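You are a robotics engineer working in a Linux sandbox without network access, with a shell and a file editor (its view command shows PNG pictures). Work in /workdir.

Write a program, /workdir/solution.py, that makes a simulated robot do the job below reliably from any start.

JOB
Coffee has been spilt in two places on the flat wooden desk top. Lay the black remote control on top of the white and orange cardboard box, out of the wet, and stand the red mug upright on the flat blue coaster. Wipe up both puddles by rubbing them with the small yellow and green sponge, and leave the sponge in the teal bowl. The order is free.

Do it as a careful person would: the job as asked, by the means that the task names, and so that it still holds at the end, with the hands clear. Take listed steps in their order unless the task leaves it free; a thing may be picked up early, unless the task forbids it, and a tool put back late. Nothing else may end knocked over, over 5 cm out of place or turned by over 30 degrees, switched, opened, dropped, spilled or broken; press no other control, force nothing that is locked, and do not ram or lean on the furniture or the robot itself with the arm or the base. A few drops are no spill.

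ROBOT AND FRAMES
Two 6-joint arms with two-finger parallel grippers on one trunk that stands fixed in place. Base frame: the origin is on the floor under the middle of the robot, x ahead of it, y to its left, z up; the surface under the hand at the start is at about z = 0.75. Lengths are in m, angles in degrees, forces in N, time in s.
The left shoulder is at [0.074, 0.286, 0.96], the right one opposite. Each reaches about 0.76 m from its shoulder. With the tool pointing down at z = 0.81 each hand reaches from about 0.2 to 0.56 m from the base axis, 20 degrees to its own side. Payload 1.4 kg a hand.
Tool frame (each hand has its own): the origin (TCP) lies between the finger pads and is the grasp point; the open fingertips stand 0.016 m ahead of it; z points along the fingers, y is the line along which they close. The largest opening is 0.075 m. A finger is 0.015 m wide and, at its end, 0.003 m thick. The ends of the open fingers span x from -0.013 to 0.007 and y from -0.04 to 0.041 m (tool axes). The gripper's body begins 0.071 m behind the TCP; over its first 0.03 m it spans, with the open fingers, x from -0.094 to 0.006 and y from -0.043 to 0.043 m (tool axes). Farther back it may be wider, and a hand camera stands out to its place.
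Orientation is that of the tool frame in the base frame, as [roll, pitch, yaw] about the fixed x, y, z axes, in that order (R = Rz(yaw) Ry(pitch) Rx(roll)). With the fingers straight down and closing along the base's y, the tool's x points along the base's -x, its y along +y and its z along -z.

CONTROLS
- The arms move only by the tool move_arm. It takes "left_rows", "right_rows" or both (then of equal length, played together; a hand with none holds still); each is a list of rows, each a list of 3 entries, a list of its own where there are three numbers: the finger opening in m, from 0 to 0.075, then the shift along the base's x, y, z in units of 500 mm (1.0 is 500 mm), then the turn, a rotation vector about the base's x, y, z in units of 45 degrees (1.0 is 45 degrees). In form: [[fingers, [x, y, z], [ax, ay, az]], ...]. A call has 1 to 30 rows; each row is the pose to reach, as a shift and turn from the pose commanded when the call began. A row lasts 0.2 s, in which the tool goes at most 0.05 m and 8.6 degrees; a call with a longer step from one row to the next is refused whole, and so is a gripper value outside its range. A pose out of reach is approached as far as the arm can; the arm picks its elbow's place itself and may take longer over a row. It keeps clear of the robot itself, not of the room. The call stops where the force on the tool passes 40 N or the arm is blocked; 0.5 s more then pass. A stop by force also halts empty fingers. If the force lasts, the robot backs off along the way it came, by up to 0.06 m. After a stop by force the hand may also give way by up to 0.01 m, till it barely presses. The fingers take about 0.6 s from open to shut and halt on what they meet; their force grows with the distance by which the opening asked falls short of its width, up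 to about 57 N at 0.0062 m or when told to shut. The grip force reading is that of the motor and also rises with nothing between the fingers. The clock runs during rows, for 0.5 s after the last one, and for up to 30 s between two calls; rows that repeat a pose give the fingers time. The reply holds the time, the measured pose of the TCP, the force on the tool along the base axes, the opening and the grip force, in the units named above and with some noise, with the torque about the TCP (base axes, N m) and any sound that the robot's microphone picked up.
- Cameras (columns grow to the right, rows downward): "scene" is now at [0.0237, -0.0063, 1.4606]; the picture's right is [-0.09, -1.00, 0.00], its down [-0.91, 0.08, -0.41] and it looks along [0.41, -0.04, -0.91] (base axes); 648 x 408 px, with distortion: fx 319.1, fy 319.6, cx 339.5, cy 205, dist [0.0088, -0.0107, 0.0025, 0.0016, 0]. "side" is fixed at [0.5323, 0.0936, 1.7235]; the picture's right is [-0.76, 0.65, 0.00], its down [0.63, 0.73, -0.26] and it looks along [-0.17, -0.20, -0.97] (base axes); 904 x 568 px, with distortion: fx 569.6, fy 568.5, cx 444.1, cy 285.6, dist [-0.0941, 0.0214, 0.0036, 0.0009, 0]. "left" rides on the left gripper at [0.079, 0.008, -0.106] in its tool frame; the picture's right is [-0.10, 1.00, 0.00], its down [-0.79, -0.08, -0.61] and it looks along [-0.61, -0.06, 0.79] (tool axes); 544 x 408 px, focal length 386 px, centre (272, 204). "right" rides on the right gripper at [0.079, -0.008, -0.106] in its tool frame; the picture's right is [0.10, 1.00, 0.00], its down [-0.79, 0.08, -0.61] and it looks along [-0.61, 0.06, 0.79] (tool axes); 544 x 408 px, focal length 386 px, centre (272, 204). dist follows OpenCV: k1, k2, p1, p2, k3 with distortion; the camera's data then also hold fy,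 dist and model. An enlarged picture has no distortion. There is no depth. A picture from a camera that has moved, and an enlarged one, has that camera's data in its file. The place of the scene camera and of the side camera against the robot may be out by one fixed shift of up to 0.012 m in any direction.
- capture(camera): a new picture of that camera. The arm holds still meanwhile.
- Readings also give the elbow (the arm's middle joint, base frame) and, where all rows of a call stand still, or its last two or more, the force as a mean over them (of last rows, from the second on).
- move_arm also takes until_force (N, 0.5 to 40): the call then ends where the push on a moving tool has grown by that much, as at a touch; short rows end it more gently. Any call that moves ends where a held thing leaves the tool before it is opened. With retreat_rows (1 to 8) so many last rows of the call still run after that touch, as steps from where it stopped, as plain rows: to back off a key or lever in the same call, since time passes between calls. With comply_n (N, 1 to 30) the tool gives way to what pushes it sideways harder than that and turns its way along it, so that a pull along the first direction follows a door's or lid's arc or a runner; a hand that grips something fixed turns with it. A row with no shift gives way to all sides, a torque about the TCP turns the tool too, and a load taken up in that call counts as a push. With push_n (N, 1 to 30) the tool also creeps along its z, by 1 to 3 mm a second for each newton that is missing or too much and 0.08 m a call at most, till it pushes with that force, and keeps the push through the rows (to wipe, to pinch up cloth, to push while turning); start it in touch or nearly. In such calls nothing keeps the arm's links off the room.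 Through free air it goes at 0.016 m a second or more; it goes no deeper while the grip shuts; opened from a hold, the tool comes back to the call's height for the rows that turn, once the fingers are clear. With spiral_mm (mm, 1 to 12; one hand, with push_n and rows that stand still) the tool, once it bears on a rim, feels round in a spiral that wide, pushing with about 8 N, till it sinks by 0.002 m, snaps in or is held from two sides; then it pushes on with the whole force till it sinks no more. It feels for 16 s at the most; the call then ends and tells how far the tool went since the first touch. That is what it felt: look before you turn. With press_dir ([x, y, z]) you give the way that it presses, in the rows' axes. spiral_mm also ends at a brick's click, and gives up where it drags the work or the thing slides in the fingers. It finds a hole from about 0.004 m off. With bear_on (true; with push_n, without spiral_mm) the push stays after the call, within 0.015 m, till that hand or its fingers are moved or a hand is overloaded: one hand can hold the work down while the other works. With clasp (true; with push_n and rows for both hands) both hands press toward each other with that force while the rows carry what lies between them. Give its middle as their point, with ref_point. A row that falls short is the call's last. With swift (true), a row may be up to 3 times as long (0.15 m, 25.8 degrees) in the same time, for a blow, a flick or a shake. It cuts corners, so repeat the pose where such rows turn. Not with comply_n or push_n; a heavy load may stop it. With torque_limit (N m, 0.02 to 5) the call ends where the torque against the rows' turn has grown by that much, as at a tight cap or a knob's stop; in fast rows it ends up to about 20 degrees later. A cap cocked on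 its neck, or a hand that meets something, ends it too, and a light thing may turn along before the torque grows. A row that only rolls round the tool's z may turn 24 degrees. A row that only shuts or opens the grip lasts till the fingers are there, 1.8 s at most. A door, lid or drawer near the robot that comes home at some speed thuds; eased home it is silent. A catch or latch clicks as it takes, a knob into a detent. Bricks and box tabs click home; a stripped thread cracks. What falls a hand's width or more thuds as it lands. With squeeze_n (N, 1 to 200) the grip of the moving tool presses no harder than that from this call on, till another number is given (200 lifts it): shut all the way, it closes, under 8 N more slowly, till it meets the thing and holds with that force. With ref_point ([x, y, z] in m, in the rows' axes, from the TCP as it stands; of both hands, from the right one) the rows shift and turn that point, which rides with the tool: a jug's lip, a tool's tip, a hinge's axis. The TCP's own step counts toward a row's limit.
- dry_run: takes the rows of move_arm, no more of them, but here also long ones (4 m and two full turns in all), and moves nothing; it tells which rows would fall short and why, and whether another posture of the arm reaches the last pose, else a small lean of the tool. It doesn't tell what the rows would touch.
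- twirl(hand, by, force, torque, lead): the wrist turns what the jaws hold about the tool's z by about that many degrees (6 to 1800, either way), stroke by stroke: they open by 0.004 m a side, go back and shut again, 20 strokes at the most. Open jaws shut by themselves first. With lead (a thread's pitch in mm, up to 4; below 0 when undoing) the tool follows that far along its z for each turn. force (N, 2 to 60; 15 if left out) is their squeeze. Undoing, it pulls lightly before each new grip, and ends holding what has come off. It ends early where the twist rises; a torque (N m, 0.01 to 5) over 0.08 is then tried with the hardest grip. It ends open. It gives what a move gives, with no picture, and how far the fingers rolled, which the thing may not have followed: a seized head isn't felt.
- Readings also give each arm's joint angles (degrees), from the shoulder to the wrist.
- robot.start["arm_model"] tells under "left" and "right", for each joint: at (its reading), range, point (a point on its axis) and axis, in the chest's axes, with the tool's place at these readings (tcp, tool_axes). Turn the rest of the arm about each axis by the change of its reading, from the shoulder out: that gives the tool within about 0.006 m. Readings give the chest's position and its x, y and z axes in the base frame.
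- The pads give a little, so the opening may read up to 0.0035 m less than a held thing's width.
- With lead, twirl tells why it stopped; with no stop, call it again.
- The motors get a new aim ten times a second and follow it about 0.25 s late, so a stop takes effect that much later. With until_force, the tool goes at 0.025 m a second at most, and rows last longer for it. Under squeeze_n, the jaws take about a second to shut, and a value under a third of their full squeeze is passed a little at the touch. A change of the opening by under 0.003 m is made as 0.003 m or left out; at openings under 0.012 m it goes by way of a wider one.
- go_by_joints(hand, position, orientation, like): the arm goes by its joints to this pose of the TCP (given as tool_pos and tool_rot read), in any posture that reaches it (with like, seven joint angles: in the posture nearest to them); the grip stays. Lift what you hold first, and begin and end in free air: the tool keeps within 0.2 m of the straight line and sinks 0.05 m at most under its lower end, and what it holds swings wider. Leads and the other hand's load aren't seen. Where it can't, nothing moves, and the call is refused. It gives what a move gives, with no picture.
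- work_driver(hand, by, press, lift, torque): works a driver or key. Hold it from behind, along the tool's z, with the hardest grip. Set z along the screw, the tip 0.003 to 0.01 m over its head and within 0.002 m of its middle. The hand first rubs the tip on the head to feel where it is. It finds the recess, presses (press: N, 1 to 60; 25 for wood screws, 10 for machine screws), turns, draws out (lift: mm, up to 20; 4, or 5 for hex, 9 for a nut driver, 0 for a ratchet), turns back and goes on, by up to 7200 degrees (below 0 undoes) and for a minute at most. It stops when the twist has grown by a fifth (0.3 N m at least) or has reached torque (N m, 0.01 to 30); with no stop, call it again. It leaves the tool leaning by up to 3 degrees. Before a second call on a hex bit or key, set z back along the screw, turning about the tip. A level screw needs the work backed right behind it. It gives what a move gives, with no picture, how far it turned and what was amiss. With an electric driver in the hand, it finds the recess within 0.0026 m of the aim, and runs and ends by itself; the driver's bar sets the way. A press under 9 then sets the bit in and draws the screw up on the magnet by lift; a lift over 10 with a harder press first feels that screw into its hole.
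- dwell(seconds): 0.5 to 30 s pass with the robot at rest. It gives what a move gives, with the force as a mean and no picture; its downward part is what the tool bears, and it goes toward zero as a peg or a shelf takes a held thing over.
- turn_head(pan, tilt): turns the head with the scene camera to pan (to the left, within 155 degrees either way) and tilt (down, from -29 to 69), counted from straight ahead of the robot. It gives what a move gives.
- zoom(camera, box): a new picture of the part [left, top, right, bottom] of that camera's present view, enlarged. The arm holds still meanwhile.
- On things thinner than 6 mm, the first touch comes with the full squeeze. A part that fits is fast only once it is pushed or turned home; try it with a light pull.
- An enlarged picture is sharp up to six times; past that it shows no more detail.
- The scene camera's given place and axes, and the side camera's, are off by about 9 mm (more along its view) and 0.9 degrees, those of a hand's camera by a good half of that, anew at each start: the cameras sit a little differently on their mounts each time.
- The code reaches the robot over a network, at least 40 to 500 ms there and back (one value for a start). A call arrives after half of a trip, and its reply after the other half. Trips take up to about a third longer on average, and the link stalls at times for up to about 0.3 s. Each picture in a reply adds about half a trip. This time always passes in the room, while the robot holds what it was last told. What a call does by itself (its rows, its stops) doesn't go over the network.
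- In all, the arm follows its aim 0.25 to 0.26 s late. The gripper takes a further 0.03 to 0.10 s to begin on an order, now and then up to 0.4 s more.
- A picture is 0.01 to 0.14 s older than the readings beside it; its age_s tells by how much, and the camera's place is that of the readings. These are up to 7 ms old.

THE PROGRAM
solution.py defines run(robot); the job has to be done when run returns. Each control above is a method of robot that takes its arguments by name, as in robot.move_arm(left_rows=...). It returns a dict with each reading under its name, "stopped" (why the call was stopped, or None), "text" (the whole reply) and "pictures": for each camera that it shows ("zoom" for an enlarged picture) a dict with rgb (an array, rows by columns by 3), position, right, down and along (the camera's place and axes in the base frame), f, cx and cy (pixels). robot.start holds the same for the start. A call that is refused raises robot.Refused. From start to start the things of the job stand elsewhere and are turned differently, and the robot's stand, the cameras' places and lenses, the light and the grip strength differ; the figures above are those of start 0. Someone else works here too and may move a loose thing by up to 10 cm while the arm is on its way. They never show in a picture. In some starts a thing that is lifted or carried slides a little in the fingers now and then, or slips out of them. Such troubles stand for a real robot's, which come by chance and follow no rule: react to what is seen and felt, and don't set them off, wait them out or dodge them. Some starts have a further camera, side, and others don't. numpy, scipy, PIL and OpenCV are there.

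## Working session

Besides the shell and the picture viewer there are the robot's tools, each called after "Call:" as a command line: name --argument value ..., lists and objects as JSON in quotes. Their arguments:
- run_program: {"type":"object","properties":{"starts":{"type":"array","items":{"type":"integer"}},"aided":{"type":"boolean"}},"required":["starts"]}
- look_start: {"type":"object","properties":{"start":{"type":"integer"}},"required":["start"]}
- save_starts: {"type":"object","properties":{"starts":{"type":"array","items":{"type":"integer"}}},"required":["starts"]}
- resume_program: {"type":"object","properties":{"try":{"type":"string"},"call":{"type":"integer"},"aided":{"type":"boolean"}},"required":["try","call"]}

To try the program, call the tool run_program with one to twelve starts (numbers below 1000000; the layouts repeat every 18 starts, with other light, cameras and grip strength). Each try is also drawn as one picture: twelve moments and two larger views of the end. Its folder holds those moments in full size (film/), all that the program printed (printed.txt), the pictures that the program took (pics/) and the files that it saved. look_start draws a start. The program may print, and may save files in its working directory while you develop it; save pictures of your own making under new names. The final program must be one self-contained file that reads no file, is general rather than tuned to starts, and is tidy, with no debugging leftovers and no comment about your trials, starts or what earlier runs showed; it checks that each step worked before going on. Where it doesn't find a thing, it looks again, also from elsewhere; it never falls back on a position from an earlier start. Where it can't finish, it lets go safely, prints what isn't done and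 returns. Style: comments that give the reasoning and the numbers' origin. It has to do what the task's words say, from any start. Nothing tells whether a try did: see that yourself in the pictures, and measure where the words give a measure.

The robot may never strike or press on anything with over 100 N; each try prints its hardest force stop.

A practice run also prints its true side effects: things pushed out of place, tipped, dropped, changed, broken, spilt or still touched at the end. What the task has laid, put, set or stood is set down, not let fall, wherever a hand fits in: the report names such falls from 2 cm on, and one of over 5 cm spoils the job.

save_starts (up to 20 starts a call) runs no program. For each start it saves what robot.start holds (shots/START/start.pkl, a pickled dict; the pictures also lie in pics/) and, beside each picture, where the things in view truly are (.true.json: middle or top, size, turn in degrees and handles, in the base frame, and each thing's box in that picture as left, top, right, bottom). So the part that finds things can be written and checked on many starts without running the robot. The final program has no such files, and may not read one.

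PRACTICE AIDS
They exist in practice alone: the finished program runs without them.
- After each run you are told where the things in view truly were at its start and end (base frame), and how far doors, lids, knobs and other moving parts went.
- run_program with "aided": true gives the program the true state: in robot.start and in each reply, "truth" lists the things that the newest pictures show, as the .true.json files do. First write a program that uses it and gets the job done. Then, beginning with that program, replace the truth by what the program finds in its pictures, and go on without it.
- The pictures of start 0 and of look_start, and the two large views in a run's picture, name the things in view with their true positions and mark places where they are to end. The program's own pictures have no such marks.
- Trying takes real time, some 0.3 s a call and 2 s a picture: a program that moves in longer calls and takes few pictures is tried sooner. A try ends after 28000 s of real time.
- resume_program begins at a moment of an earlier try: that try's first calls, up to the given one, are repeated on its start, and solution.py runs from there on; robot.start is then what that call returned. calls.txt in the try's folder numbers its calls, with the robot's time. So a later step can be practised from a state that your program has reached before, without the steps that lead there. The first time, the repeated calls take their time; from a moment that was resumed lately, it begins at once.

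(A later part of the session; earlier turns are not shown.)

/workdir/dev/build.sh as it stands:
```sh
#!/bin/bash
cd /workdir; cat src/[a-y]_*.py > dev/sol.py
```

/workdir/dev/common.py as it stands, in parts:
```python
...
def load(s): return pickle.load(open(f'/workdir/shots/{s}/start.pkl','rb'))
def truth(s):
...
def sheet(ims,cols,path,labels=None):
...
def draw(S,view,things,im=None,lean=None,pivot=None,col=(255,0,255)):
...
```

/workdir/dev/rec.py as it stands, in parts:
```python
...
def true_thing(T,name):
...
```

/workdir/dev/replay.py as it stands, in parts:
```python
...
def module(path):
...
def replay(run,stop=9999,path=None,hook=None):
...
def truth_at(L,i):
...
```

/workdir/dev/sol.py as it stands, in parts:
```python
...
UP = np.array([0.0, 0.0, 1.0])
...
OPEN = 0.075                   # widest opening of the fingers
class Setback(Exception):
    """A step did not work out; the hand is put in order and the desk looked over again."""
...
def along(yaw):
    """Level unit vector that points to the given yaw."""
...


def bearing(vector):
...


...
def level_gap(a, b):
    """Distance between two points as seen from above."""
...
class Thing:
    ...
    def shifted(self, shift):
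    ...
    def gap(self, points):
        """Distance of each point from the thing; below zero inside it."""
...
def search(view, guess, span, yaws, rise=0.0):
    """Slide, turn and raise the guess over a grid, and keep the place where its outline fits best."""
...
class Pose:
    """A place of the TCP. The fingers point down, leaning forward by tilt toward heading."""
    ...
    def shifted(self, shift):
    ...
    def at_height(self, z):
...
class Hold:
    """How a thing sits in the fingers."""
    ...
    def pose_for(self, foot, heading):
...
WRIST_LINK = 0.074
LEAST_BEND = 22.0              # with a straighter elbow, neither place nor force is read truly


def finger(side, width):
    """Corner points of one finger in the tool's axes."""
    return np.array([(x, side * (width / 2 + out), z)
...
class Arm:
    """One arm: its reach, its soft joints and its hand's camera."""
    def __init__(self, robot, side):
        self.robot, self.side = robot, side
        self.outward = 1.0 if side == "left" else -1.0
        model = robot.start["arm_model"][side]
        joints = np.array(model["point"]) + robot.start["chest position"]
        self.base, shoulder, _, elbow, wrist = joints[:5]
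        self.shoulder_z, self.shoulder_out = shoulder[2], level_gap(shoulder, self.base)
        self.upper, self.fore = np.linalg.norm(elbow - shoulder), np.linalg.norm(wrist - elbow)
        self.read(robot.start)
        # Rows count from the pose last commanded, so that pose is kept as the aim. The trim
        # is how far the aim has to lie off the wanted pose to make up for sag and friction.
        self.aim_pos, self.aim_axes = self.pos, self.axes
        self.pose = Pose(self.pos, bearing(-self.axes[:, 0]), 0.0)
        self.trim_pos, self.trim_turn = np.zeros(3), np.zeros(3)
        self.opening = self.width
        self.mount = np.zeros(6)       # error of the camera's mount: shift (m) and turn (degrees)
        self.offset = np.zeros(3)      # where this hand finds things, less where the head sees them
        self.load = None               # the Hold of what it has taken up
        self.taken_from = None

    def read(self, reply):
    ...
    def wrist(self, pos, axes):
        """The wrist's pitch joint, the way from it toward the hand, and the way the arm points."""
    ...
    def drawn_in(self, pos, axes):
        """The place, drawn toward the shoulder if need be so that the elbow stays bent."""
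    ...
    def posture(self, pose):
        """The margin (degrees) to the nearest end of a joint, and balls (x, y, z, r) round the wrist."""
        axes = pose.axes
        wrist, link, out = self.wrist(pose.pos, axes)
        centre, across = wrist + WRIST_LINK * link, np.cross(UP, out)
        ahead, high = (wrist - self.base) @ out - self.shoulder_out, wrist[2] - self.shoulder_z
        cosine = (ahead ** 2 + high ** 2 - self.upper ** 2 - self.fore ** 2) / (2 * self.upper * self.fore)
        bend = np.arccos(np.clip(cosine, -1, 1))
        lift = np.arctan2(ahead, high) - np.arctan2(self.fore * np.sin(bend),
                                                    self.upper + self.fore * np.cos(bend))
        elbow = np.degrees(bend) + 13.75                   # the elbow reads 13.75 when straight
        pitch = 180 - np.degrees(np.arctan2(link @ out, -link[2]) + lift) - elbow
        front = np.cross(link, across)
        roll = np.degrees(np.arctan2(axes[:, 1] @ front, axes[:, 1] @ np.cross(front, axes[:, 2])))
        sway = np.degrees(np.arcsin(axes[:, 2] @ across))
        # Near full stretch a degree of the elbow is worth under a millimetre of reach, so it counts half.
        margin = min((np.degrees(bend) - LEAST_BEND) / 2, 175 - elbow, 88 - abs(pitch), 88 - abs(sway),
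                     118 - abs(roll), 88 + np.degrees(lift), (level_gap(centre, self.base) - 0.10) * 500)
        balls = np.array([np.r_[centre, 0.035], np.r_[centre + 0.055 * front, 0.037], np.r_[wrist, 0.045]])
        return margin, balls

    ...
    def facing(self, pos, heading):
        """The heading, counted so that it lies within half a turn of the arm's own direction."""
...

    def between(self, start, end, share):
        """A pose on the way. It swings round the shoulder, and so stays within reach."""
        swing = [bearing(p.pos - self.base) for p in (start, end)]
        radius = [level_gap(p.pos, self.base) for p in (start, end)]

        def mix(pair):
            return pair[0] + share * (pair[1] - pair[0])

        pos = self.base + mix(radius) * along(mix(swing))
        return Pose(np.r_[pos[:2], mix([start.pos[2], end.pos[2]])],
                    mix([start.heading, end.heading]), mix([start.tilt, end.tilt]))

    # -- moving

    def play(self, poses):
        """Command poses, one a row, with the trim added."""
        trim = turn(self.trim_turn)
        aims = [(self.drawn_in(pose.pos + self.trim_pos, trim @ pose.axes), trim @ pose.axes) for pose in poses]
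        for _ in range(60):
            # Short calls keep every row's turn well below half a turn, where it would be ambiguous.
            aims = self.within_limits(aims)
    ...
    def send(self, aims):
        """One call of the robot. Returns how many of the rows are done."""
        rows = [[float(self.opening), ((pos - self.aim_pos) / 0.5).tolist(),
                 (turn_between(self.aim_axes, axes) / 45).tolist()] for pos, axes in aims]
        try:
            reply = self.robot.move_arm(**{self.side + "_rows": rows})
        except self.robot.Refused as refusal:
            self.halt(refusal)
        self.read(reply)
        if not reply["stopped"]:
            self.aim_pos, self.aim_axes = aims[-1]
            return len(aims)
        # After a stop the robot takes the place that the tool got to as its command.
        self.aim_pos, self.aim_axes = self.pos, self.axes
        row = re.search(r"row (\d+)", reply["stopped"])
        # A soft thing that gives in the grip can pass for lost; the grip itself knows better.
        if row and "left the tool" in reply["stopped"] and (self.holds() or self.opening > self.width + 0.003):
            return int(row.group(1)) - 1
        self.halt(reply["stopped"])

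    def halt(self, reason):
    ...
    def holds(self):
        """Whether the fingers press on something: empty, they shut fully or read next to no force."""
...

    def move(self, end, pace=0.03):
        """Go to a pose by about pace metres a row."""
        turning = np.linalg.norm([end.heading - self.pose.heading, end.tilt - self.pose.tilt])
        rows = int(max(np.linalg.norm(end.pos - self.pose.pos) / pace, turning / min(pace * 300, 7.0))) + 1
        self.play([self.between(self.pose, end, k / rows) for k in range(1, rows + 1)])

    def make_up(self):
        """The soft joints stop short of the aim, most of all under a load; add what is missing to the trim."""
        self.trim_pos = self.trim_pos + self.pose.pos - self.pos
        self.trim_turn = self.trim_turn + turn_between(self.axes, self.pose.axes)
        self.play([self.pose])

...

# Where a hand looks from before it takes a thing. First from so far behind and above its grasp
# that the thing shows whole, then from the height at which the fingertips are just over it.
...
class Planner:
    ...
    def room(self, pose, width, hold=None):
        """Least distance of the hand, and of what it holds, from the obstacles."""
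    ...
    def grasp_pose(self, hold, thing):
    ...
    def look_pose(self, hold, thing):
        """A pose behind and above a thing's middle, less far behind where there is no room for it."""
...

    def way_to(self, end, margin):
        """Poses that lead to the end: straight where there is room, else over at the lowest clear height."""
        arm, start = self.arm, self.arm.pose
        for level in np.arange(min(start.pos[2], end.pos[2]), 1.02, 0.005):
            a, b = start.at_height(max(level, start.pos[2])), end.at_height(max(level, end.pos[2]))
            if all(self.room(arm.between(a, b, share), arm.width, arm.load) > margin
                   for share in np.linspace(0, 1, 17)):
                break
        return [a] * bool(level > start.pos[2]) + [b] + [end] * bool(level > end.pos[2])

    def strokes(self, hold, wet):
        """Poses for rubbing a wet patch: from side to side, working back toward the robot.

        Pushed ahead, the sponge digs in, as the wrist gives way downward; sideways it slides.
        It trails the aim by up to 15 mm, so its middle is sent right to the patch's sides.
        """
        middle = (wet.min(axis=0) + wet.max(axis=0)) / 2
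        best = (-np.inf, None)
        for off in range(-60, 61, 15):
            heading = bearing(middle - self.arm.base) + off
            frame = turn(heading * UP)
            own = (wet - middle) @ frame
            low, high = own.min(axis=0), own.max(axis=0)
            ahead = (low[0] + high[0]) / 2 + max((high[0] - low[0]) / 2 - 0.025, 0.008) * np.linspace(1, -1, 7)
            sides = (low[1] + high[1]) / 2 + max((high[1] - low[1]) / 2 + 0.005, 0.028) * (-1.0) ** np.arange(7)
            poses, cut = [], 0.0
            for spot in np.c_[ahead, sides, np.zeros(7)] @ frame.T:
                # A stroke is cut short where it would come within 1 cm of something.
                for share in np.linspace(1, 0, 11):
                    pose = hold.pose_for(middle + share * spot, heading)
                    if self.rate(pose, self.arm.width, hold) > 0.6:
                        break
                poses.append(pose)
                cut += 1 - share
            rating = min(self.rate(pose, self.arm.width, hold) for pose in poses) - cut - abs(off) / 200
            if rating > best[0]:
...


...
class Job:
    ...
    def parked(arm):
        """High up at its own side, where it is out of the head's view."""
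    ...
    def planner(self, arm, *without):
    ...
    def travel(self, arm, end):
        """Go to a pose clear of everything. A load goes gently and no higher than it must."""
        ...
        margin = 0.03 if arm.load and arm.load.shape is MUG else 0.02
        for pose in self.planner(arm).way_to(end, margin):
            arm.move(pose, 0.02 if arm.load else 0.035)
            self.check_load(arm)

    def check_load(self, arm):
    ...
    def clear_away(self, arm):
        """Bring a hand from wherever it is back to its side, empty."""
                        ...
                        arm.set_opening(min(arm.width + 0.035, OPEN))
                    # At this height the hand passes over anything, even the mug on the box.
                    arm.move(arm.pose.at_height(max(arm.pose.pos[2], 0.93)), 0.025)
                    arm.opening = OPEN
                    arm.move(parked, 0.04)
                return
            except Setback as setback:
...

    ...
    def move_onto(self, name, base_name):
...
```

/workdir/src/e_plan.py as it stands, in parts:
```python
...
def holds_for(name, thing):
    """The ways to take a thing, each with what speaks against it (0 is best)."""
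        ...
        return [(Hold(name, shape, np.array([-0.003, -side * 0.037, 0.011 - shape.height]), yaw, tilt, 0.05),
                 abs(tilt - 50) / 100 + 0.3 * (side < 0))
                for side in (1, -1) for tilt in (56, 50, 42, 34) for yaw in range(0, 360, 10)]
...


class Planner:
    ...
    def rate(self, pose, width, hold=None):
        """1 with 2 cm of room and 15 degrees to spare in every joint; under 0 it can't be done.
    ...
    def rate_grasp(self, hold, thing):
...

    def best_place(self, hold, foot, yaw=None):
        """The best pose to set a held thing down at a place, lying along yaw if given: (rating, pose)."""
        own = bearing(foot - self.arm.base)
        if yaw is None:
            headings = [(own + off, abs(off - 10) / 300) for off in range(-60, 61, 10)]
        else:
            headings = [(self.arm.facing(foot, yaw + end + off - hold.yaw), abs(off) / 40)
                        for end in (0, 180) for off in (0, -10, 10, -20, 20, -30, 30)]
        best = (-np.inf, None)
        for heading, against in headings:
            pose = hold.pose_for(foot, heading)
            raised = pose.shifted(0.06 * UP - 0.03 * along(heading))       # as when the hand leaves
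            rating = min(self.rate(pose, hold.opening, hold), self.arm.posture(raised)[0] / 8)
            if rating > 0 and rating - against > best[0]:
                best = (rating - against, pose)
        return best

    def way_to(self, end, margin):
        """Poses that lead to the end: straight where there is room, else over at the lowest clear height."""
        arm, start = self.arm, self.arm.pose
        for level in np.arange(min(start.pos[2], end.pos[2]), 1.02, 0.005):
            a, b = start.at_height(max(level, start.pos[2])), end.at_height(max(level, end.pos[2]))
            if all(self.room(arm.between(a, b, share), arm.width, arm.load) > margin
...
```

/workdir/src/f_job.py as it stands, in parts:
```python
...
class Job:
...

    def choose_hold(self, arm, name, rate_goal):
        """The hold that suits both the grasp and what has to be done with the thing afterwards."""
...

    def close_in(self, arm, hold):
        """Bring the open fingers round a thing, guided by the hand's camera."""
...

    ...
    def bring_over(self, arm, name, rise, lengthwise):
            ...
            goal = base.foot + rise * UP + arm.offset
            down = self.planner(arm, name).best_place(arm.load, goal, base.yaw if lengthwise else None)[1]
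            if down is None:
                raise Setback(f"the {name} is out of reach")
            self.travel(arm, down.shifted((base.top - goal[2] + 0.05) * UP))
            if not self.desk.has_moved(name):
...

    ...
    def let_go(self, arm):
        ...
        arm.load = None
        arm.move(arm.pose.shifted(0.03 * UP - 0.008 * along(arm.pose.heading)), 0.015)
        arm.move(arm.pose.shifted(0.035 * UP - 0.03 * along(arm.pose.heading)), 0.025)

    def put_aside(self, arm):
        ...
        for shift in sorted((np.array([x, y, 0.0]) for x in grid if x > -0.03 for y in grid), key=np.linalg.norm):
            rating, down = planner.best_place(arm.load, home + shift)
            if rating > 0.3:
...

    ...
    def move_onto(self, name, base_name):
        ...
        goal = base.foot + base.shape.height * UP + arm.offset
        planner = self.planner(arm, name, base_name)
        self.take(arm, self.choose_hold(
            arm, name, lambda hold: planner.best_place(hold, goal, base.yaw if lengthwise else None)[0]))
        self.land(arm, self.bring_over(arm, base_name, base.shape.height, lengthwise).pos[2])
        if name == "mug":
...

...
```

```bash
cd /workdir; python - <<'E'
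import re
p='src/c_arm.py'; s=open(p).read()
def rep(a,b):
    global s
    assert s.count(a)==1,(s.count(a),a); s=s.replace(a,b)
rep('''LEAST_BEND = 22.0              # with a straighter elbow, neither place nor force is read truly
''','''LEAST_BEND = 22.0              # with a straighter elbow, neither place nor force is read truly
# Folded up, the hand meets its own upper arm: the wrist's pitch, and the most that the elbow
# may then read (both in degrees, as dry_run tells them).
FOLD = ((-24, -5, 16, 20, 27, 35, 49, 73, 88), (175, 169, 163, 157, 151, 145, 139, 133, 130))
''')
rep("        self.opening = self.width\n","        self.opening = OPEN\n")
rep('''        margin = min((np.degrees(bend) - LEAST_BEND) / 2, 175 - elbow, 88 - abs(pitch), 88 - abs(sway),
                     118 - abs(roll), 88 + np.degrees(lift), (level_gap(centre, self.base) - 0.10) * 500)
''','''        margin = min((np.degrees(bend) - LEAST_BEND) / 2, np.interp(pitch, *FOLD) - elbow, 88 - abs(pitch),
                     88 - abs(sway), 118 - abs(roll), 88 + np.degrees(lift),
                     (level_gap(centre, self.base) - 0.10) * 500)
''')
a=s.index("    def between(self"); b=s.index("    # -- moving")
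s=s[:a]+'''    def polar(self, pose):
        """A pose as the arm sees it: its swing, radius and height, its heading from the swing, its tilt."""
        swing = bearing(pose.pos - self.base)
        return np.array([swing, level_gap(pose.pos, self.base), pose.pos[2], pose.heading - swing, pose.tilt])

    def from_polar(self, swing, radius, z, heading, tilt):
        return Pose(self.base + radius * along(swing), swing + heading, tilt).at_height(z)

    def course(self, start, end, pace):
        """Poses about pace metres apart that lead to the end. They swing round the shoulder, and so stay in reach."""
        turning = np.hypot(end.heading - start.heading, end.tilt - start.tilt)
        rows = int(max(np.linalg.norm(end.pos - start.pos) / pace, turning / min(pace * 300, 7.0))) + 1
        return [self.from_polar(*mix) for mix in np.linspace(self.polar(start), self.polar(end), rows + 1)[1:]]

'''+s[b:]
a=s.index("    def move(self"); b=s.index("    def make_up")
s=s[:a]+'''    def move(self, end, pace=0.03):
        self.play(self.course(self.pose, end, pace))

'''+s[b:]
rep('''        if not reply["stopped"]:
            self.aim_pos, self.aim_axes = aims[-1]
            return len(aims)
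        # After a stop the robot takes the place that the tool got to as its command.
        self.aim_pos, self.aim_axes = self.pos, self.axes
        row = re.search(r"row (\\d+)", reply["stopped"])
        # A soft thing that gives in the grip can pass for lost; the grip itself knows better.
        if row and "left the tool" in reply["stopped"] and (self.holds() or self.opening > self.width + 0.003):
            return int(row.group(1)) - 1
        self.halt(reply["stopped"])
''','''        stop = reply["stopped"] or ("out of reach" if "out of reach" in reply["text"] else None)
        if not stop:
            self.aim_pos, self.aim_axes = aims[-1]
            return len(aims)
        # After a stop, or a row that fell short, the robot takes the place that it got to as its command.
        self.aim_pos, self.aim_axes = self.pos, self.axes
        row = re.search(r"row (\\d+)", stop)
        # A soft thing that gives in the grip can pass for lost; the grip itself knows better.
        if row and "left the tool" in stop and (self.holds() or self.opening > self.width + 0.003):
            return int(row.group(1)) - 1
        self.halt(stop)
''')
open(p,'w').write(s)

p='src/e_plan.py'; s=open(p).read()
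rep('''# Where a hand looks from''','''# A microphone hangs from a boom over the far left of the desk, at the height of the wrist. Wherever
# the robot stands, it is ahead of this point, to its left and above it.
MICROPHONE = np.array([0.49, 0.14, 1.07])

# Where a hand looks from''')
a=s.index("    def way_to(self"); b=s.index("    def strokes")
s=s[:a]+'''    def overhead(self, pose):
        """How deep (m) the wrist reaches into the microphone's corner; 0 if it stays out."""
        balls = self.arm.posture(pose)[1]
        return max(((balls[:, :3] - MICROPHONE).min(axis=1) + balls[:, 3]).max(), 0.0)

    def raised(self, poses, margin):
        """The course with each pose as low as the things under it allow, and no slope over 45 degrees."""
        arm = self.arm
        heights = np.full(len(poses), min(poses[0].pos[2], poses[-1].pos[2]))
        heights[[0, -1]] = poses[0].pos[2], poses[-1].pos[2]
        for k, pose in enumerate(poses):
            while heights[k] < 1.02 and self.room(pose.at_height(heights[k]), arm.width, arm.load) < margin:
                heights[k] += 0.008
        way = np.cumsum([level_gap(a.pos, b.pos) for a, b in zip(poses[:1] + poses, poses)])
        heights = (heights - np.abs(way[:, None] - way)).max(axis=1)
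        return [pose.at_height(z) for pose, z in zip(poses, heights)]

    def way_to(self, end, margin, pace):
        """A course to above the end: direct, or round by a point where that keeps off microphone and joint ends."""
        arm, start = self.arm, self.arm.pose

        def rated(*corners):
            poses = [start]
            for corner in corners:
                poses += arm.course(poses[-1], corner, pace)
            poses = self.raised(poses, margin)
            risk = sum(self.overhead(pose) ** 2 + 1e-3 * max(3 - arm.posture(pose)[0], 0) for pose in poses)
            return risk + 1e-4 * len(poses), risk, poses

        options = [rated(end)]
        if options[0][1] > 0:
            ends = np.array([arm.polar(start), arm.polar(end)])
            for swing in np.linspace(ends[:, 0].min() - 15, ends[:, 0].max(), 5):
                for radius in (0.30, 0.43, 0.56):
                    via = arm.from_polar(swing, radius, 0.0, 0.0, 0.0).pos
                    before, after = level_gap(start.pos, via), level_gap(via, end.pos)
                    mix = (after * ends[0] + before * ends[1]) / (before + after)
                    options.append(rated(arm.from_polar(swing, radius, *mix[2:]), end))
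        return min(options, key=lambda option: option[0])[2]

'''+s[b:]
open(p,'w').write(s)

p='src/f_job.py'; s=open(p).read()
rep('''        for pose in self.planner(arm).way_to(end, margin):
            arm.move(pose, 0.02 if arm.load else 0.035)
            self.check_load(arm)
''','''        pace = 0.02 if arm.load else 0.03
        way = self.planner(arm).way_to(end, margin, pace)
        arm.play(arm.course(arm.pose, way[0], pace) + way[1:] + arm.course(way[-1], end, pace))
        self.check_load(arm)
''')
rep('''                    # At this height the hand passes over anything, even the mug on the box.
                    arm.move(arm.pose.at_height(max(arm.pose.pos[2], 0.93)), 0.025)
                    arm.opening = OPEN
                    arm.move(parked, 0.04)
''','''                    # At this height the fingers pass over a mug, wherever it may have got to.
                    arm.move(arm.pose.at_height(max(arm.pose.pos[2], 0.885)), 0.025)
                    arm.opening = OPEN
                    self.travel(arm, parked)
''')
open(p,'w').write(s)
E
bash dev/build.sh; cat > dev/t10.py <<'E'
"""kinematic run of the left arm's two steps on the true layouts: gaps to the microphone, joint margins"""
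import sys,time; from common import *; from replay import module; import mic as MIC
S=module('/workdir/dev/sol.py')
def setup(s):
    st=load(s); T=truth(s)
    class R: start=st
    job=S.Job.__new__(S.Job); job.left,job.right=job.arms=[S.Arm(R,x) for x in('left','right')]
    class D: things={n:true_thing(S,T,n) for n in('mug','coaster','box','remote','bowl','sponge')}
    job.desk=D; D.has_moved=staticmethod(lambda n:False); return job
def sim(job,s,verbose=False):
    arm=job.left; M=MIC.mic(s); log=[]; phase=['']
    def play(poses):
        for p in poses:
            pos=arm.drawn_in(p.pos,p.axes); log.append((phase[0],MIC.gap(MIC.balls(arm,pos,p.axes),M),arm.posture(p)[0],p))
        arm.pose=poses[-1]; arm.pos=arm.pose.pos; arm.axes=arm.pose.axes
    arm.play=play; job.check_load=lambda a:None; arm.play([job.parked(arm)]); info=[]
    def take(a,hold):
        t=job.desk.things[hold.name]; pl=job.planner(a,hold.name); a.width=hold.opening
        phase[0]=hold.name[0]+'-to'; job.travel(a,job.planner(a).look_pose(hold,t)); a.move(pl.grasp_pose(hold,t))
        a.load=hold; job.desk.things.pop(hold.name); a.width=0.008 if hold.name=='mug' else .04; a.move(a.pose.shifted(.045*S.UP)); phase[0]=hold.name[0]+'-carry'
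        info.append(f't{hold.tilt} s{np.sign(hold.foot[1]):.0f} h{a.pose.heading:.0f}')
    def land(a,z): a.move(a.pose.at_height(z)); info.append(f'>h{a.pose.heading:.0f}'); phase[0]=a.load.name[0]+'-back'; a.width=a.load.opening
    job.take=take; job.land=land; job.centre_mug=lambda a:None; arm.holds=lambda:False
    for n,b in(('mug','coaster'),('remote','box')):
        job.move_onto(n,b); job.clear_away(arm)
    out=''
    for ph in dict.fromkeys(l[0] for l in log if l[0]):
        l=[x for x in log if x[0]==ph]; out+=f' {ph} {min(x[1] for x in l)*1000:4.0f}/{min(x[2] for x in l):2.0f}/{len(l):2d}'
    if verbose:
        for x in log: print(x[0],round(x[1]*1000),round(x[2]),x[3].pos.round(3),round(x[3].heading),round(x[3].tilt))
    return out,info,log
if __name__=='__main__':
  for s in map(int,sys.argv[1:]) if sys.argv[1:] else range(18):
    t=time.time(); out,info,log=sim(setup(s),s,len(sys.argv)==2); print(f'{s:2d}',out,*info,f'{time.time()-t:.0f}s')
E
cd dev; python t10.py
```

```text
 0  m-to  132/ 8/26 m-carry    3/21/26 m-back   20/ 8/32 r-to  166/ 8/27 r-carry   42/15/20 r-back   35/ 8/30 t50 s-1 h-83 >h-9 t35 s0 h-0 >h-90 4s
 1  m-to  161/ 8/22 m-carry   15/15/32 m-back   21/ 8/30 r-to   77/ 8/26 r-carry   24/21/17 r-back   26/ 8/28 t50 s-1 h-55 >h-8 t25 s0 h2 >h-71 4s
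 2  m-to  171/ 8/20 m-carry   -1/16/27 m-back   18/ 8/29 r-to  154/ 8/26 r-carry   52/15/19 r-back   46/ 8/30 t50 s-1 h34 >h-1 t25 s0 h0 >h-83 4s
 3  m-to  186/ 8/22 m-carry   58/19/23 m-back   68/ 8/30 r-to  153/ 8/25 r-carry   66/17/23 r-back   37/ 8/30 t50 s-1 h-56 >h-5 t20 s0 h0 >h-94 4s
 4  m-to   96/ 8/25 m-carry   26/21/14 m-back   39/ 8/32 r-to  169/ 8/28 r-carry  138/13/19 r-back  156/ 8/21 t50 s-1 h40 >h-12 t40 s0 h7 >h21 2s
 5  m-to  193/ 8/19 m-carry   46/18/27 m-back   56/ 8/30 r-to  114/ 8/24 r-carry    9/17/25 r-back   -3/ 8/30 t50 s-1 h-30 >h-4 t25 s0 h-0 >h-90 4s
 6  m-to  208/ 8/19 m-carry   20/18/23 m-back   38/ 8/27 r-to  169/ 8/28 r-carry   44/14/20 r-back   39/ 8/30 t50 s-1 h10 >h-6 t40 s0 h2 >h-90 4s
 7  m-to   90/ 8/30 m-carry  -25/15/27 m-back   -4/ 8/24 r-to  118/ 8/26 r-carry   44/19/22 r-back   28/ 8/29 t42 s-1 h-123 >h-1 t25 s0 h7 >h-90 5s
 8  m-to  179/ 8/21 m-carry   -9/21/22 m-back   11/ 8/31 r-to  166/ 8/27 r-carry  152/15/19 r-back  173/ 8/21 t50 s-1 h-34 >h-6 t35 s0 h-0 >h5 2s
 9  m-to  208/ 8/21 m-carry   36/14/17 m-back   49/ 8/32 r-to  199/ 8/25 r-carry   67/17/20 r-back   89/ 8/23 t56 s-1 h-33 >h-1 t30 s0 h-0 >h18 3s
10  m-to  187/ 8/17 m-carry   -1/ 8/30 m-back   17/ 8/29 r-to  114/ 8/24 r-carry   66/19/22 r-back   80/ 8/25 t50 s-1 h37 >h2 t25 s0 h0 >h84 4s
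11  m-to   93/ 8/22 m-carry    7/33/15 m-back   24/ 8/24 r-to  122/ 8/26 r-carry  103/16/20 r-back  140/ 8/20 t50 s-1 h26 >h-4 t40 s0 h3 >h27 2s
12  m-to  194/ 8/21 m-carry   23/20/26 m-back   35/ 8/32 r-to  154/ 8/25 r-carry   35/20/19 r-back   25/ 8/29 t50 s-1 h-41 >h-7 t25 s0 h0 >h-84 4s
13  m-to  138/ 8/27 m-carry   38/14/28 m-back   51/ 8/33 r-to  144/ 8/25 r-carry   51/17/18 r-back   53/ 8/30 t56 s-1 h-90 >h-6 t35 s0 h0 >h-80 4s
14  m-to  166/ 8/21 m-carry    1/21/17 m-back   20/ 8/26 r-to  121/ 8/28 r-carry   27/14/20 r-back   31/ 8/30 t50 s-1 h-53 >h-7 t25 s0 h1 >h-91 4s
15  m-to  224/ 8/20 m-carry    2/14/27 m-back   20/ 8/31 r-to  144/ 8/26 r-carry   62/14/21 r-back   53/ 8/31 t50 s-1 h-33 >h-1 t35 s0 h0 >h-89 4s
16  m-to  171/ 8/22 m-carry   -3/11/21 m-back   15/ 8/31 r-to  199/ 8/25 r-carry   89/17/18 r-back  111/ 8/23 t50 s-1 h53 >h3 t30 s0 h-0 >h41 3s
17  m-to  158/ 8/22 m-carry   39/16/22 m-back   46/ 8/33 r-to  166/ 8/27 r-carry  120/13/18 r-back  119/ 8/23 t56 s-1 h30 >h-13 t35 s0 h-0 >h32 2s
```

```bash
cd /workdir/dev; python - <<'E'
from t10 import *
res={}
for s in range(18):
    job=setup(s); arm=job.left; c=job.desk.things['coaster']; M=MIC.mic(s); own=S.bearing(c.foot-arm.base)
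    pl=job.planner(arm,'mug','coaster')
    if s<18: print(s,(c.foot[:2]-MIC.OFF[s]).round(3),end='; ')
    for side in(1,-1):
      for tilt in(42,50,56,62,68):
        for off in(0,15,30,45):
            h=S.Hold('mug',S.MUG,np.array([-.003,-side*.037,-.084]),0,tilt,.05); p=h.pose_for(c.foot+.014*S.UP,own+off); q=p.shifted(.04*S.UP)
            res.setdefault((side,tilt,off),[]).append((MIC.gap(MIC.balls(arm,q.pos,q.axes),M)*1000,min(arm.posture(p)[0],arm.posture(q)[0]),pl.room(p,.05)*1000))
print()
for k,v in res.items():
    v=np.array(v); print(k,'mic min/med %.0f %.0f'%(v[:,0].min(),np.median(v[:,0])),' joint min/med %.0f %.0f'%(v[:,1].min(),np.median(v[:,1])),'room %.0f'%v[:,2].min())
E
```

```text
0 [0.625 0.105]; 1 [0.656 0.077]; 2 [0.624 0.136]; 3 [0.61 0.05]; 4 [0.614 0.077]; 5 [0.625 0.057]; 6 [0.597 0.146]; 7 [0.624 0.154]; 8 [0.63  0.135]; 9 [0.646 0.073]; 10 [0.634 0.121]; 11 [0.617 0.122]; 12 [0.632 0.076]; 13 [0.633 0.071]; 14 [0.619 0.144]; 15 [0.623 0.13 ]; 16 [0.641 0.117]; 17 [0.65  0.048]; 
(1, 42, 0) mic min/med -26 -10  joint min/med -11 15 room 54
(1, 42, 15) mic min/med -21 1  joint min/med -11 16 room 54
(1, 42, 30) mic min/med -8 21  joint min/med -11 16 room 54
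(1, 42, 45) mic min/med 10 42  joint min/med -11 12 room 50
(1, 50, 0) mic min/med -11 4  joint min/med 7 22 room 34
(1, 50, 15) mic min/med 0 22  joint min/med 9 23 room 34
(1, 50, 30) mic min/med 16 39  joint min/med 7 22 room 34
(1, 50, 45) mic min/med 32 62  joint min/med -0 18 room 34
(1, 56, 0) mic min/med 6 20  joint min/med 14 26 room 19
(1, 56, 15) mic min/med 20 34  joint min/med 15 27 room 19
(1, 56, 30) mic min/med 35 56  joint min/med 14 26 room 19
(1, 56, 45) mic min/med 49 76  joint min/med 8 22 room 19
(1, 62, 0) mic min/med 16 37  joint min/med 19 30 room 4
(1, 62, 15) mic min/med 39 52  joint min/med 20 31 room 4
(1, 62, 30) mic min/med 53 73  joint min/med 18 30 room 4
(1, 62, 45) mic min/med 67 85  joint min/med 13 26 room 4
(1, 68, 0) mic min/med 31 53  joint min/med 22 33 room -10
(1, 68, 15) mic min/med 58 70  joint min/med 24 34 room -10
(1, 68, 30) mic min/med 72 84  joint min/med 22 33 room -10
(1, 68, 45) mic min/med 84 94  joint min/med 17 29 room -10
(-1, 42, 0) mic min/med 17 53  joint min/med -11 15 room 54
(-1, 42, 15) mic min/med 35 64  joint min/med -11 10 room 54
(-1, 42, 30) mic min/med 42 69  joint min/med -11 1 room 54
(-1, 42, 45) mic min/med 41 73  joint min/med -11 -11 room 54
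(-1, 50, 0) mic min/med 29 57  joint min/med 7 22 room 34
(-1, 50, 15) mic min/med 45 79  joint min/med -1 18 room 34
(-1, 50, 30) mic min/med 63 89  joint min/med -11 12 room 34
(-1, 50, 45) mic min/med 61 91  joint min/med -11 -3 room 34
(-1, 56, 0) mic min/med 42 66  joint min/med 14 26 room 19
(-1, 56, 15) mic min/med 57 87  joint min/med 8 23 room 19
(-1, 56, 30) mic min/med 74 95  joint min/med -5 17 room 19
(-1, 56, 45) mic min/med 76 96  joint min/med -11 6 room 19
(-1, 62, 0) mic min/med 58 79  joint min/med 19 30 room 4
(-1, 62, 15) mic min/med 71 94  joint min/med 14 27 room 4
(-1, 62, 30) mic min/med 78 97  joint min/med 5 21 room 4
(-1, 62, 45) mic min/med 80 100  joint min/med -11 11 room 4
(-1, 68, 0) mic min/med 74 89  joint min/med 22 33 room -10
(-1, 68, 15) mic min/med 81 96  joint min/med 18 30 room -10
(-1, 68, 30) mic min/med 83 101  joint min/med 11 24 room -10
(-1, 68, 45) mic min/med 86 106  joint min/med -11 16 room -10
```

```bash
cd /workdir; python - <<'E'
p='src/e_plan.py'; s=open(p).read()
def rep(a,b):
    global s
    assert s.count(a)==1,(s.count(a),a); s=s.replace(a,b)
rep('''# A microphone hangs from a boom over the far left of the desk, at the height of the wrist. Wherever
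# the robot stands, it is ahead of this point, to its left and above it.
MICROPHONE = np.array([0.49, 0.14, 1.07])
''','''# A microphone hangs from a boom over the far left of the desk, at the height of the wrist. It is
# ahead of this point, to its left and above it: by up to 0.15 m, depending on where the robot stands.
MICROPHONE, MICROPHONE_SPREAD = np.array([0.47, 0.12, 1.05]), 0.15
''')
rep('''        """How deep (m) the wrist reaches into the microphone's corner; 0 if it stays out."""
        balls = self.arm.posture(pose)[1]
        return max(((balls[:, :3] - MICROPHONE).min(axis=1) + balls[:, 3]).max(), 0.0)
''','''        """The risk, from 0 to 1, that the wrist meets the microphone."""
        balls = self.arm.posture(pose)[1]
        return np.clip((balls[:, :3] + balls[:, 3:] - MICROPHONE) / MICROPHONE_SPREAD, 0, 1).prod(axis=1).max()
''')
rep('''            risk = sum(self.overhead(pose) ** 2 + 1e-3 * max(3 - arm.posture(pose)[0], 0) for pose in poses)
            return risk + 1e-4 * len(poses), risk, poses
''','''            risk = sum(self.overhead(pose) ** 2 + 0.1 * max(3 - arm.posture(pose)[0], 0) for pose in poses)
            return risk + 0.001 * len(poses), risk, poses
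''')
rep("if options[0][1] > 0:","if options[0][1] > 0.001:")
rep('''            if rating > 0 and rating - against > best[0]:
                best = (rating - against, pose)
''','''            against += 2 * self.overhead(pose.shifted(0.04 * UP))
            if rating > 0 and rating - against > best[0]:
                best = (rating - against, pose)
''')
rep("abs(tilt - 50) / 100 + 0.3 * (side < 0))","abs(tilt - 56) / 100 + 0.3 * (side < 0))")
open(p,'w').write(s)
p='src/f_job.py'; s=open(p).read()
rep("down.shifted((base.top - goal[2] + 0.05) * UP)","down.shifted((base.top - goal[2] + 0.04) * UP)")
open(p,'w').write(s)
E
bash dev/build.sh; cd dev; python t10.py
```

```text
 0  m-to  140/ 8/27 m-carry   54/24/25 m-back   64/ 8/31 r-to  162/ 8/27 r-carry   48/11/20 r-back   32/ 8/34 t56 s-1 h-83 >h11 t30 s0 h-0 >h-90 5s
 1  m-to  167/ 7/22 m-carry   71/13/22 m-back   68/ 8/27 r-to   77/ 8/26 r-carry   30/21/17 r-back   26/ 8/28 t56 s-1 h-55 >h22 t25 s0 h2 >h-71 4s
 2  m-to  196/ 8/18 m-carry   69/19/21 m-back   81/ 8/30 r-to  154/ 8/26 r-carry   56/15/19 r-back   46/ 8/33 t56 s-1 h-16 >h39 t25 s0 h0 >h-83 5s
 3  m-to  202/ 8/22 m-carry   89/23/24 m-back  107/ 8/27 r-to  153/ 8/25 r-carry   69/17/24 r-back   37/ 8/33 t56 s-1 h-56 >h25 t20 s0 h0 >h-94 5s
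 4  m-to   27/ 8/33 m-carry   41/13/24 m-back   63/ 8/31 r-to  169/ 8/28 r-carry  138/13/19 r-back  156/ 8/21 t56 s-1 h-100 >h-2 t40 s0 h7 >h21 3s
 5  m-to  198/ 8/20 m-carry   89/19/27 m-back   96/ 8/30 r-to  156/ 8/25 r-carry   14/18/25 r-back   -3/ 8/30 t56 s-1 h-40 >h26 t25 s0 h-0 >h-90 6s
 6  m-to  167/ 8/25 m-carry   56/25/23 m-back   86/ 8/27 r-to  165/ 8/28 r-carry   48/10/20 r-back   35/ 8/34 t56 s-1 h-70 >h34 t35 s0 h2 >h-90 5s
 7  m-to  130/ 8/20 m-carry   69/15/19 m-back   75/ 8/25 r-to  118/ 8/26 r-carry   48/19/22 r-back   28/ 8/29 t56 s-1 h37 >h49 t25 s0 h7 >h-90 4s
 8  m-to  152/ 8/23 m-carry   49/23/18 m-back   62/ 8/30 r-to  166/ 8/27 r-carry  152/15/19 r-back  173/ 8/21 t56 s-1 h36 >h24 t35 s0 h-0 >h5 2s
 9  m-to  208/ 8/21 m-carry   78/14/28 m-back   70/ 8/32 r-to  207/ 8/24 r-carry  120/19/25 r-back  135/ 8/21 t56 s-1 h-33 >h19 t40 s0 h-0 >h18 4s
10  m-to  192/ 8/21 m-carry   79/19/30 m-back   79/ 8/30 r-to  156/ 8/24 r-carry   86/17/21 r-back   97/ 8/26 t56 s-1 h-43 >h42 t25 s0 h0 >h84 6s
11  m-to   14/ 8/30 m-carry   42/22/30 m-back   93/ 8/25 r-to  122/ 8/26 r-carry  103/16/20 r-back  140/ 8/20 t56 s-1 h-104 >h46 t40 s0 h3 >h27 3s
12  m-to  194/ 8/20 m-carry   69/22/19 m-back   79/ 8/31 r-to  154/ 8/26 r-carry   48/15/19 r-back   27/ 8/33 t56 s-1 h-41 >h23 t25 s0 h0 >h-84 5s
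13  m-to  138/ 8/27 m-carry   64/14/28 m-back   71/ 8/33 r-to  194/ 2/27 r-carry   64/ 2/19 r-back   44/ 8/33 t56 s-1 h-90 >h14 t25 s0 h0 >h-80 5s
14  m-to  121/ 7/28 m-carry   65/22/28 m-back   49/ 8/25 r-to  121/ 8/28 r-carry   32/14/23 r-back   31/ 8/30 t56 s-1 h-93 >h43 t25 s0 h1 >h-91 3s
15  m-to  221/ 8/22 m-carry   60/16/27 m-back   72/ 8/31 r-to  194/ 2/27 r-carry   68/ 2/28 r-back   51/ 8/34 t56 s-1 h-43 >h29 t25 s0 h0 >h-89 6s
16  m-to  178/ 8/22 m-carry   64/13/24 m-back   69/ 8/31 r-to  207/ 8/24 r-carry  143/28/16 r-back  150/ 8/21 t56 s-1 h53 >h33 t40 s0 h-0 >h41 5s
17  m-to  158/ 8/22 m-carry   84/15/20 m-back   68/ 8/30 r-to  166/ 8/27 r-carry  126/15/17 r-back  119/ 8/23 t56 s-1 h30 >h7 t35 s0 h-0 >h32 1s
```

```bash
cd /workdir; python - <<'E'
p='src/e_plan.py'; s=open(p).read()
def rep(a,b):
    global s
    assert s.count(a)==1,(s.count(a),a); s=s.replace(a,b)
a=s.index("    def best_place(self"); b=s.index("    def overhead")
s=s[:a]+'''    def best_place(self, hold, foot, yaw=None):
        """The best way to set a held thing down at a place, lying about along yaw if given.

        Returns its rating, what speaks against it, and the pose (None if there is no way).
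        """
        own = bearing(foot - self.arm.base)
        if yaw is None:
            headings = [(own + off, abs(off - 10) / 300) for off in range(-60, 61, 10)]
        else:
            headings = [(self.arm.facing(foot, yaw + end + off - hold.yaw), abs(off) / 70)
                        for end in (0, 180) for off in range(-30, 31, 10)]
        best = (-np.inf, 0.0, None)
        for heading, against in headings:
            pose = hold.pose_for(foot, heading)
            raised = pose.shifted(0.045 * UP)              # as when the hand comes and leaves
            rating = min(self.rate(pose, hold.opening, hold), self.arm.posture(raised)[0] / 8)
            against += 2 * self.overhead(raised)
            if rating > 0 and rating - against > best[0] - best[1]:
                best = (rating, against, pose)
        return best

'''+s[b:]
open(p,'w').write(s)
p='src/f_job.py'; s=open(p).read()
a=s.index("    def choose_hold(self"); b=s.index("    def close_in")
s=s[:a]+'''    def choose_hold(self, arm, name, places):
        """The hold that suits both the grasp and the places where the thing has to go: (planner, foot, yaw)."""
        thing = self.desk.things[name].shifted(arm.offset)
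        planner = self.planner(arm, name)
        rated = [(planner.rate_grasp(hold, thing),
                  against + 4 * planner.overhead(planner.grasp_pose(hold, thing).shifted(0.06 * UP)), hold)
                 for hold, against in holds_for(name, thing)]
        best, best_rating = None, -np.inf
        for grasp, against, hold in sorted(rated, key=lambda entry: entry[1] - entry[0]):
            if grasp > 0 and grasp - against > best_rating:
                ratings, drawbacks, _ = zip(*(there.best_place(hold, foot, yaw) for there, foot, yaw in places))
                rating = min(grasp, *ratings) - against - max(drawbacks)
                if rating > best_rating:
                    best, best_rating = hold, rating
        if best is None:
            raise Setback(f"there is no way to take the {name} where it has to go")
        return best

'''+s[b:]
rep("base.yaw if lengthwise else None)[1]\n","base.yaw if lengthwise else None)[2]\n")
rep('''        arm.move(arm.pose.shifted(0.03 * UP - 0.008 * along(arm.pose.heading)), 0.015)
        arm.move(arm.pose.shifted(0.035 * UP - 0.03 * along(arm.pose.heading)), 0.025)
''','''        arm.move(arm.pose.shifted(0.045 * UP - 0.015 * along(arm.pose.heading)), 0.015)
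''')
rep("rating, down = planner.best_place(arm.load, home + shift)","rating, _, down = planner.best_place(arm.load, home + shift)")
rep('''        planner = self.planner(arm, name, base_name)
        self.take(arm, self.choose_hold(
            arm, name, lambda hold: planner.best_place(hold, goal, base.yaw if lengthwise else None)[0]))
''','''        place = self.planner(arm, name, base_name), goal, base.yaw if lengthwise else None
        self.take(arm, self.choose_hold(arm, name, [place]))
''')
rep('''        self.take(arm, self.choose_hold(
            arm, "sponge", lambda hold: min(planner.best_place(hold, place + arm.offset)[0] for place in places)))
''','''        self.take(arm, self.choose_hold(arm, "sponge", [(planner, place + arm.offset, None) for place in places]))
''')
open(p,'w').write(s)
E
bash dev/build.sh; cd dev; python t10.py
```

```text
 0  m-to  140/ 8/27 m-carry   54/24/25 m-back   66/ 8/31 r-to  166/ 8/27 r-carry   48/15/20 r-back   39/ 8/34 t56 s-1 h-83 >h11 t35 s0 h-0 >h-90 5s
 1  m-to  167/ 7/22 m-carry   71/13/22 m-back   76/ 8/29 r-to   77/ 8/26 r-carry   30/21/17 r-back   23/ 8/30 t56 s-1 h-55 >h22 t25 s0 h2 >h-71 4s
 2  m-to  196/ 8/18 m-carry   69/19/21 m-back   83/ 8/29 r-to  154/ 8/26 r-carry   56/15/19 r-back   49/ 8/32 t56 s-1 h-16 >h39 t25 s0 h0 >h-83 5s
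 3  m-to  202/ 8/22 m-carry   98/23/25 m-back  114/ 8/29 r-to  119/ 8/23 r-carry  159/12/20 r-back  143/ 7/25 t56 s-1 h-56 >h35 t30 s0 h0 >h76 4s
 4  m-to  112/ 8/24 m-carry   77/25/13 m-back   76/ 8/29 r-to  169/ 8/28 r-carry  138/13/19 r-back  146/ 8/21 t56 s-1 h30 >h8 t40 s0 h7 >h21 2s
 5  m-to  198/ 8/20 m-carry   89/19/27 m-back   96/ 8/30 r-to  131/ 8/23 r-carry  104/12/20 r-back  112/ 7/24 t56 s-1 h-40 >h26 t40 s0 h-0 >h80 5s
 6  m-to  167/ 8/25 m-carry   56/25/23 m-back   84/ 8/26 r-to  169/ 8/28 r-carry   50/14/20 r-back   43/ 8/34 t56 s-1 h-70 >h34 t40 s0 h2 >h-90 5s
 7  m-to  130/ 8/20 m-carry   69/15/19 m-back   73/ 8/25 r-to  118/ 8/26 r-carry   48/19/22 r-back   37/ 8/29 t56 s-1 h37 >h49 t25 s0 h7 >h-90 4s
 8  m-to  152/ 8/23 m-carry   49/23/18 m-back   62/ 8/30 r-to  166/ 8/27 r-carry  152/15/19 r-back  161/ 8/20 t56 s-1 h36 >h24 t35 s0 h-0 >h5 2s
 9  m-to  208/ 8/21 m-carry   78/14/28 m-back   79/ 8/31 r-to  207/ 8/24 r-carry  120/19/25 r-back  126/ 8/22 t56 s-1 h-33 >h19 t40 s0 h-0 >h18 4s
10  m-to  192/ 8/21 m-carry   79/19/30 m-back   83/ 8/29 r-to  156/ 8/24 r-carry   86/17/21 r-back   94/ 8/28 t56 s-1 h-43 >h42 t25 s0 h0 >h84 5s
11  m-to  105/ 8/22 m-carry   88/27/13 m-back   89/ 8/25 r-to  122/ 8/26 r-carry  103/16/20 r-back  135/ 8/19 t56 s-1 h16 >h46 t40 s0 h3 >h27 2s
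12  m-to  188/ 8/23 m-carry   64/24/22 m-back   78/ 8/31 r-to  154/ 8/25 r-carry  101/11/17 r-back  111/ 6/25 t56 s-1 h-51 >h13 t25 s0 h0 >h76 5s
13  m-to  195/ 8/22 m-carry   78/14/23 m-back   80/ 8/32 r-to  207/ 8/26 r-carry   73/21/17 r-back   68/ 8/31 t56 s-1 h40 >h14 t40 s0 h0 >h-70 4s
14  m-to   98/ 8/29 m-carry   46/26/29 m-back   58/ 8/25 r-to  121/ 8/28 r-carry   32/14/23 r-back   28/ 8/29 t50 s-1 h-103 >h33 t25 s0 h1 >h-91 4s
15  m-to  221/ 8/22 m-carry   60/16/27 m-back   73/ 8/31 r-to  203/ 8/27 r-carry  122/12/17 r-back  131/ 8/25 t56 s-1 h-43 >h29 t35 s0 h0 >h71 5s
16  m-to  178/ 8/22 m-carry   64/13/24 m-back   76/ 8/31 r-to  207/ 8/24 r-carry  143/28/16 r-back  150/ 8/22 t56 s-1 h53 >h33 t40 s0 h-0 >h41 4s
17  m-to  158/ 8/22 m-carry   84/15/20 m-back   73/ 8/30 r-to  166/ 8/27 r-carry  126/15/17 r-back  109/ 8/22 t56 s-1 h30 >h7 t35 s0 h-0 >h32 1s
```

```bash
cd /workdir/dev; cat > t11.py <<'E'
import sys; from replay import *
def last_fits(run,stop):
    S,L,job,fits=replay(run,stop); return S,L,job,fits
S,L,job,fits=replay('009_start3',14)
ims=[]
for i,view,guess,k,(out,tip) in fits:
    if guess.shape is S.MUG:
        print(i,L[i][0],guess.foot,guess.yaw,'->',out.foot,out.support,k)
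        im=draw(S,view,[guess],col=(0,255,0)); im=draw(S,view,[out],im); im[view.hidden>0]=im[view.hidden>0]//2+(0,0,90)
        ims.append(im)
print(true_thing(S,truth_at(L,5),'mug').foot)
S2,L2,job2,fits2=replay('009_start22')
print({n:(t.foot,round(t.yaw),round(t.support,2)) for n,t in job2.desk.things.items()})
last=[f for f in fits2 if f[0]==fits2[-1][0]]
for i,view,guess,k,(out,tip) in last:
    if guess.shape in(S2.REMOTE,S2.BOX): print(i,guess.shape.colour,guess.foot,guess.yaw,'->',out.foot,out.yaw,out.support)
view=last[0][1]; im=draw(S2,view,[f[4][0] for f in last if f[2].shape in(S2.REMOTE,S2.BOX)])
sheet([ims[-1],im],2,'a.png')
E
python t11.py
```

```text
While standing the mug on the coaster: the mug has been moved.
8 zoom [0.3389 0.2736 0.753 ] 0.0 -> [0.3393 0.2762 0.753 ] 0.6936936936936937 {}
8 zoom [0.3393 0.2762 0.753 ] -60.0 -> [0.3391 0.2759 0.753 ] 0.7614678899082569 {}
11 zoom [0.3391 0.2759 0.753 ] -60.0 -> [0.342  0.2911 0.753 ] 0.6534653465346535 {}
14 zoom [0.3513 0.3594 0.753 ] 0.0 -> [0.3514 0.3595 0.753 ] 0.5802469135802469 {}
14 zoom [0.3514 0.3595 0.753 ] -48.0 -> [0.3516 0.3607 0.753 ] 0.5842696629213483 {}
[0.3414 0.2628 0.753 ]
While laying the remote on the box: there is no way to take the remote where it has to go.
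While laying the remote on the box: there is no way to take the remote where it has to go.
{'bowl': (array([ 0.4557, -0.3559,  0.75  ]), 0, np.float64(0.76)), 'wallet': (array([ 0.673 , -0.1328,  0.75  ]), 54, np.float64(0.65)), 'box': (array([0.4254, 0.2031, 0.753 ]), 21, np.float64(0.92)), 'coaster': (array([0.6267, 0.077 , 0.753 ]), -5, np.float64(0.98)), 'mug': (array([0.6333, 0.0782, 0.767 ]), 120, np.float64(0.79)), 'remote': (array([0.1761, 0.116 , 0.75  ]), -90, np.float64(0.82)), 'sponge': (array([ 0.4674, -0.3614,  0.75  ]), 6, np.float64(0.69))}
171 carton [0.4275 0.2056 0.753 ] 22.5 -> [0.4254 0.2031 0.753 ] 20.907730626828393 0.9166666666666666
171 carton [0.4259 0.2037 0.753 ] 22.5 -> [0.4254 0.2031 0.753 ] 20.907761918974234 0.9166666666666666
171 dark [0.4649 0.2225 0.75  ] 22.5 -> [0.4611 0.2205 0.75  ] 19.167421643794867 0.8
171 dark [0.1775 0.1166 0.75  ] -90.0 -> [0.1761 0.116  0.75  ] -90.03018199335995 0.8245614035087719
```

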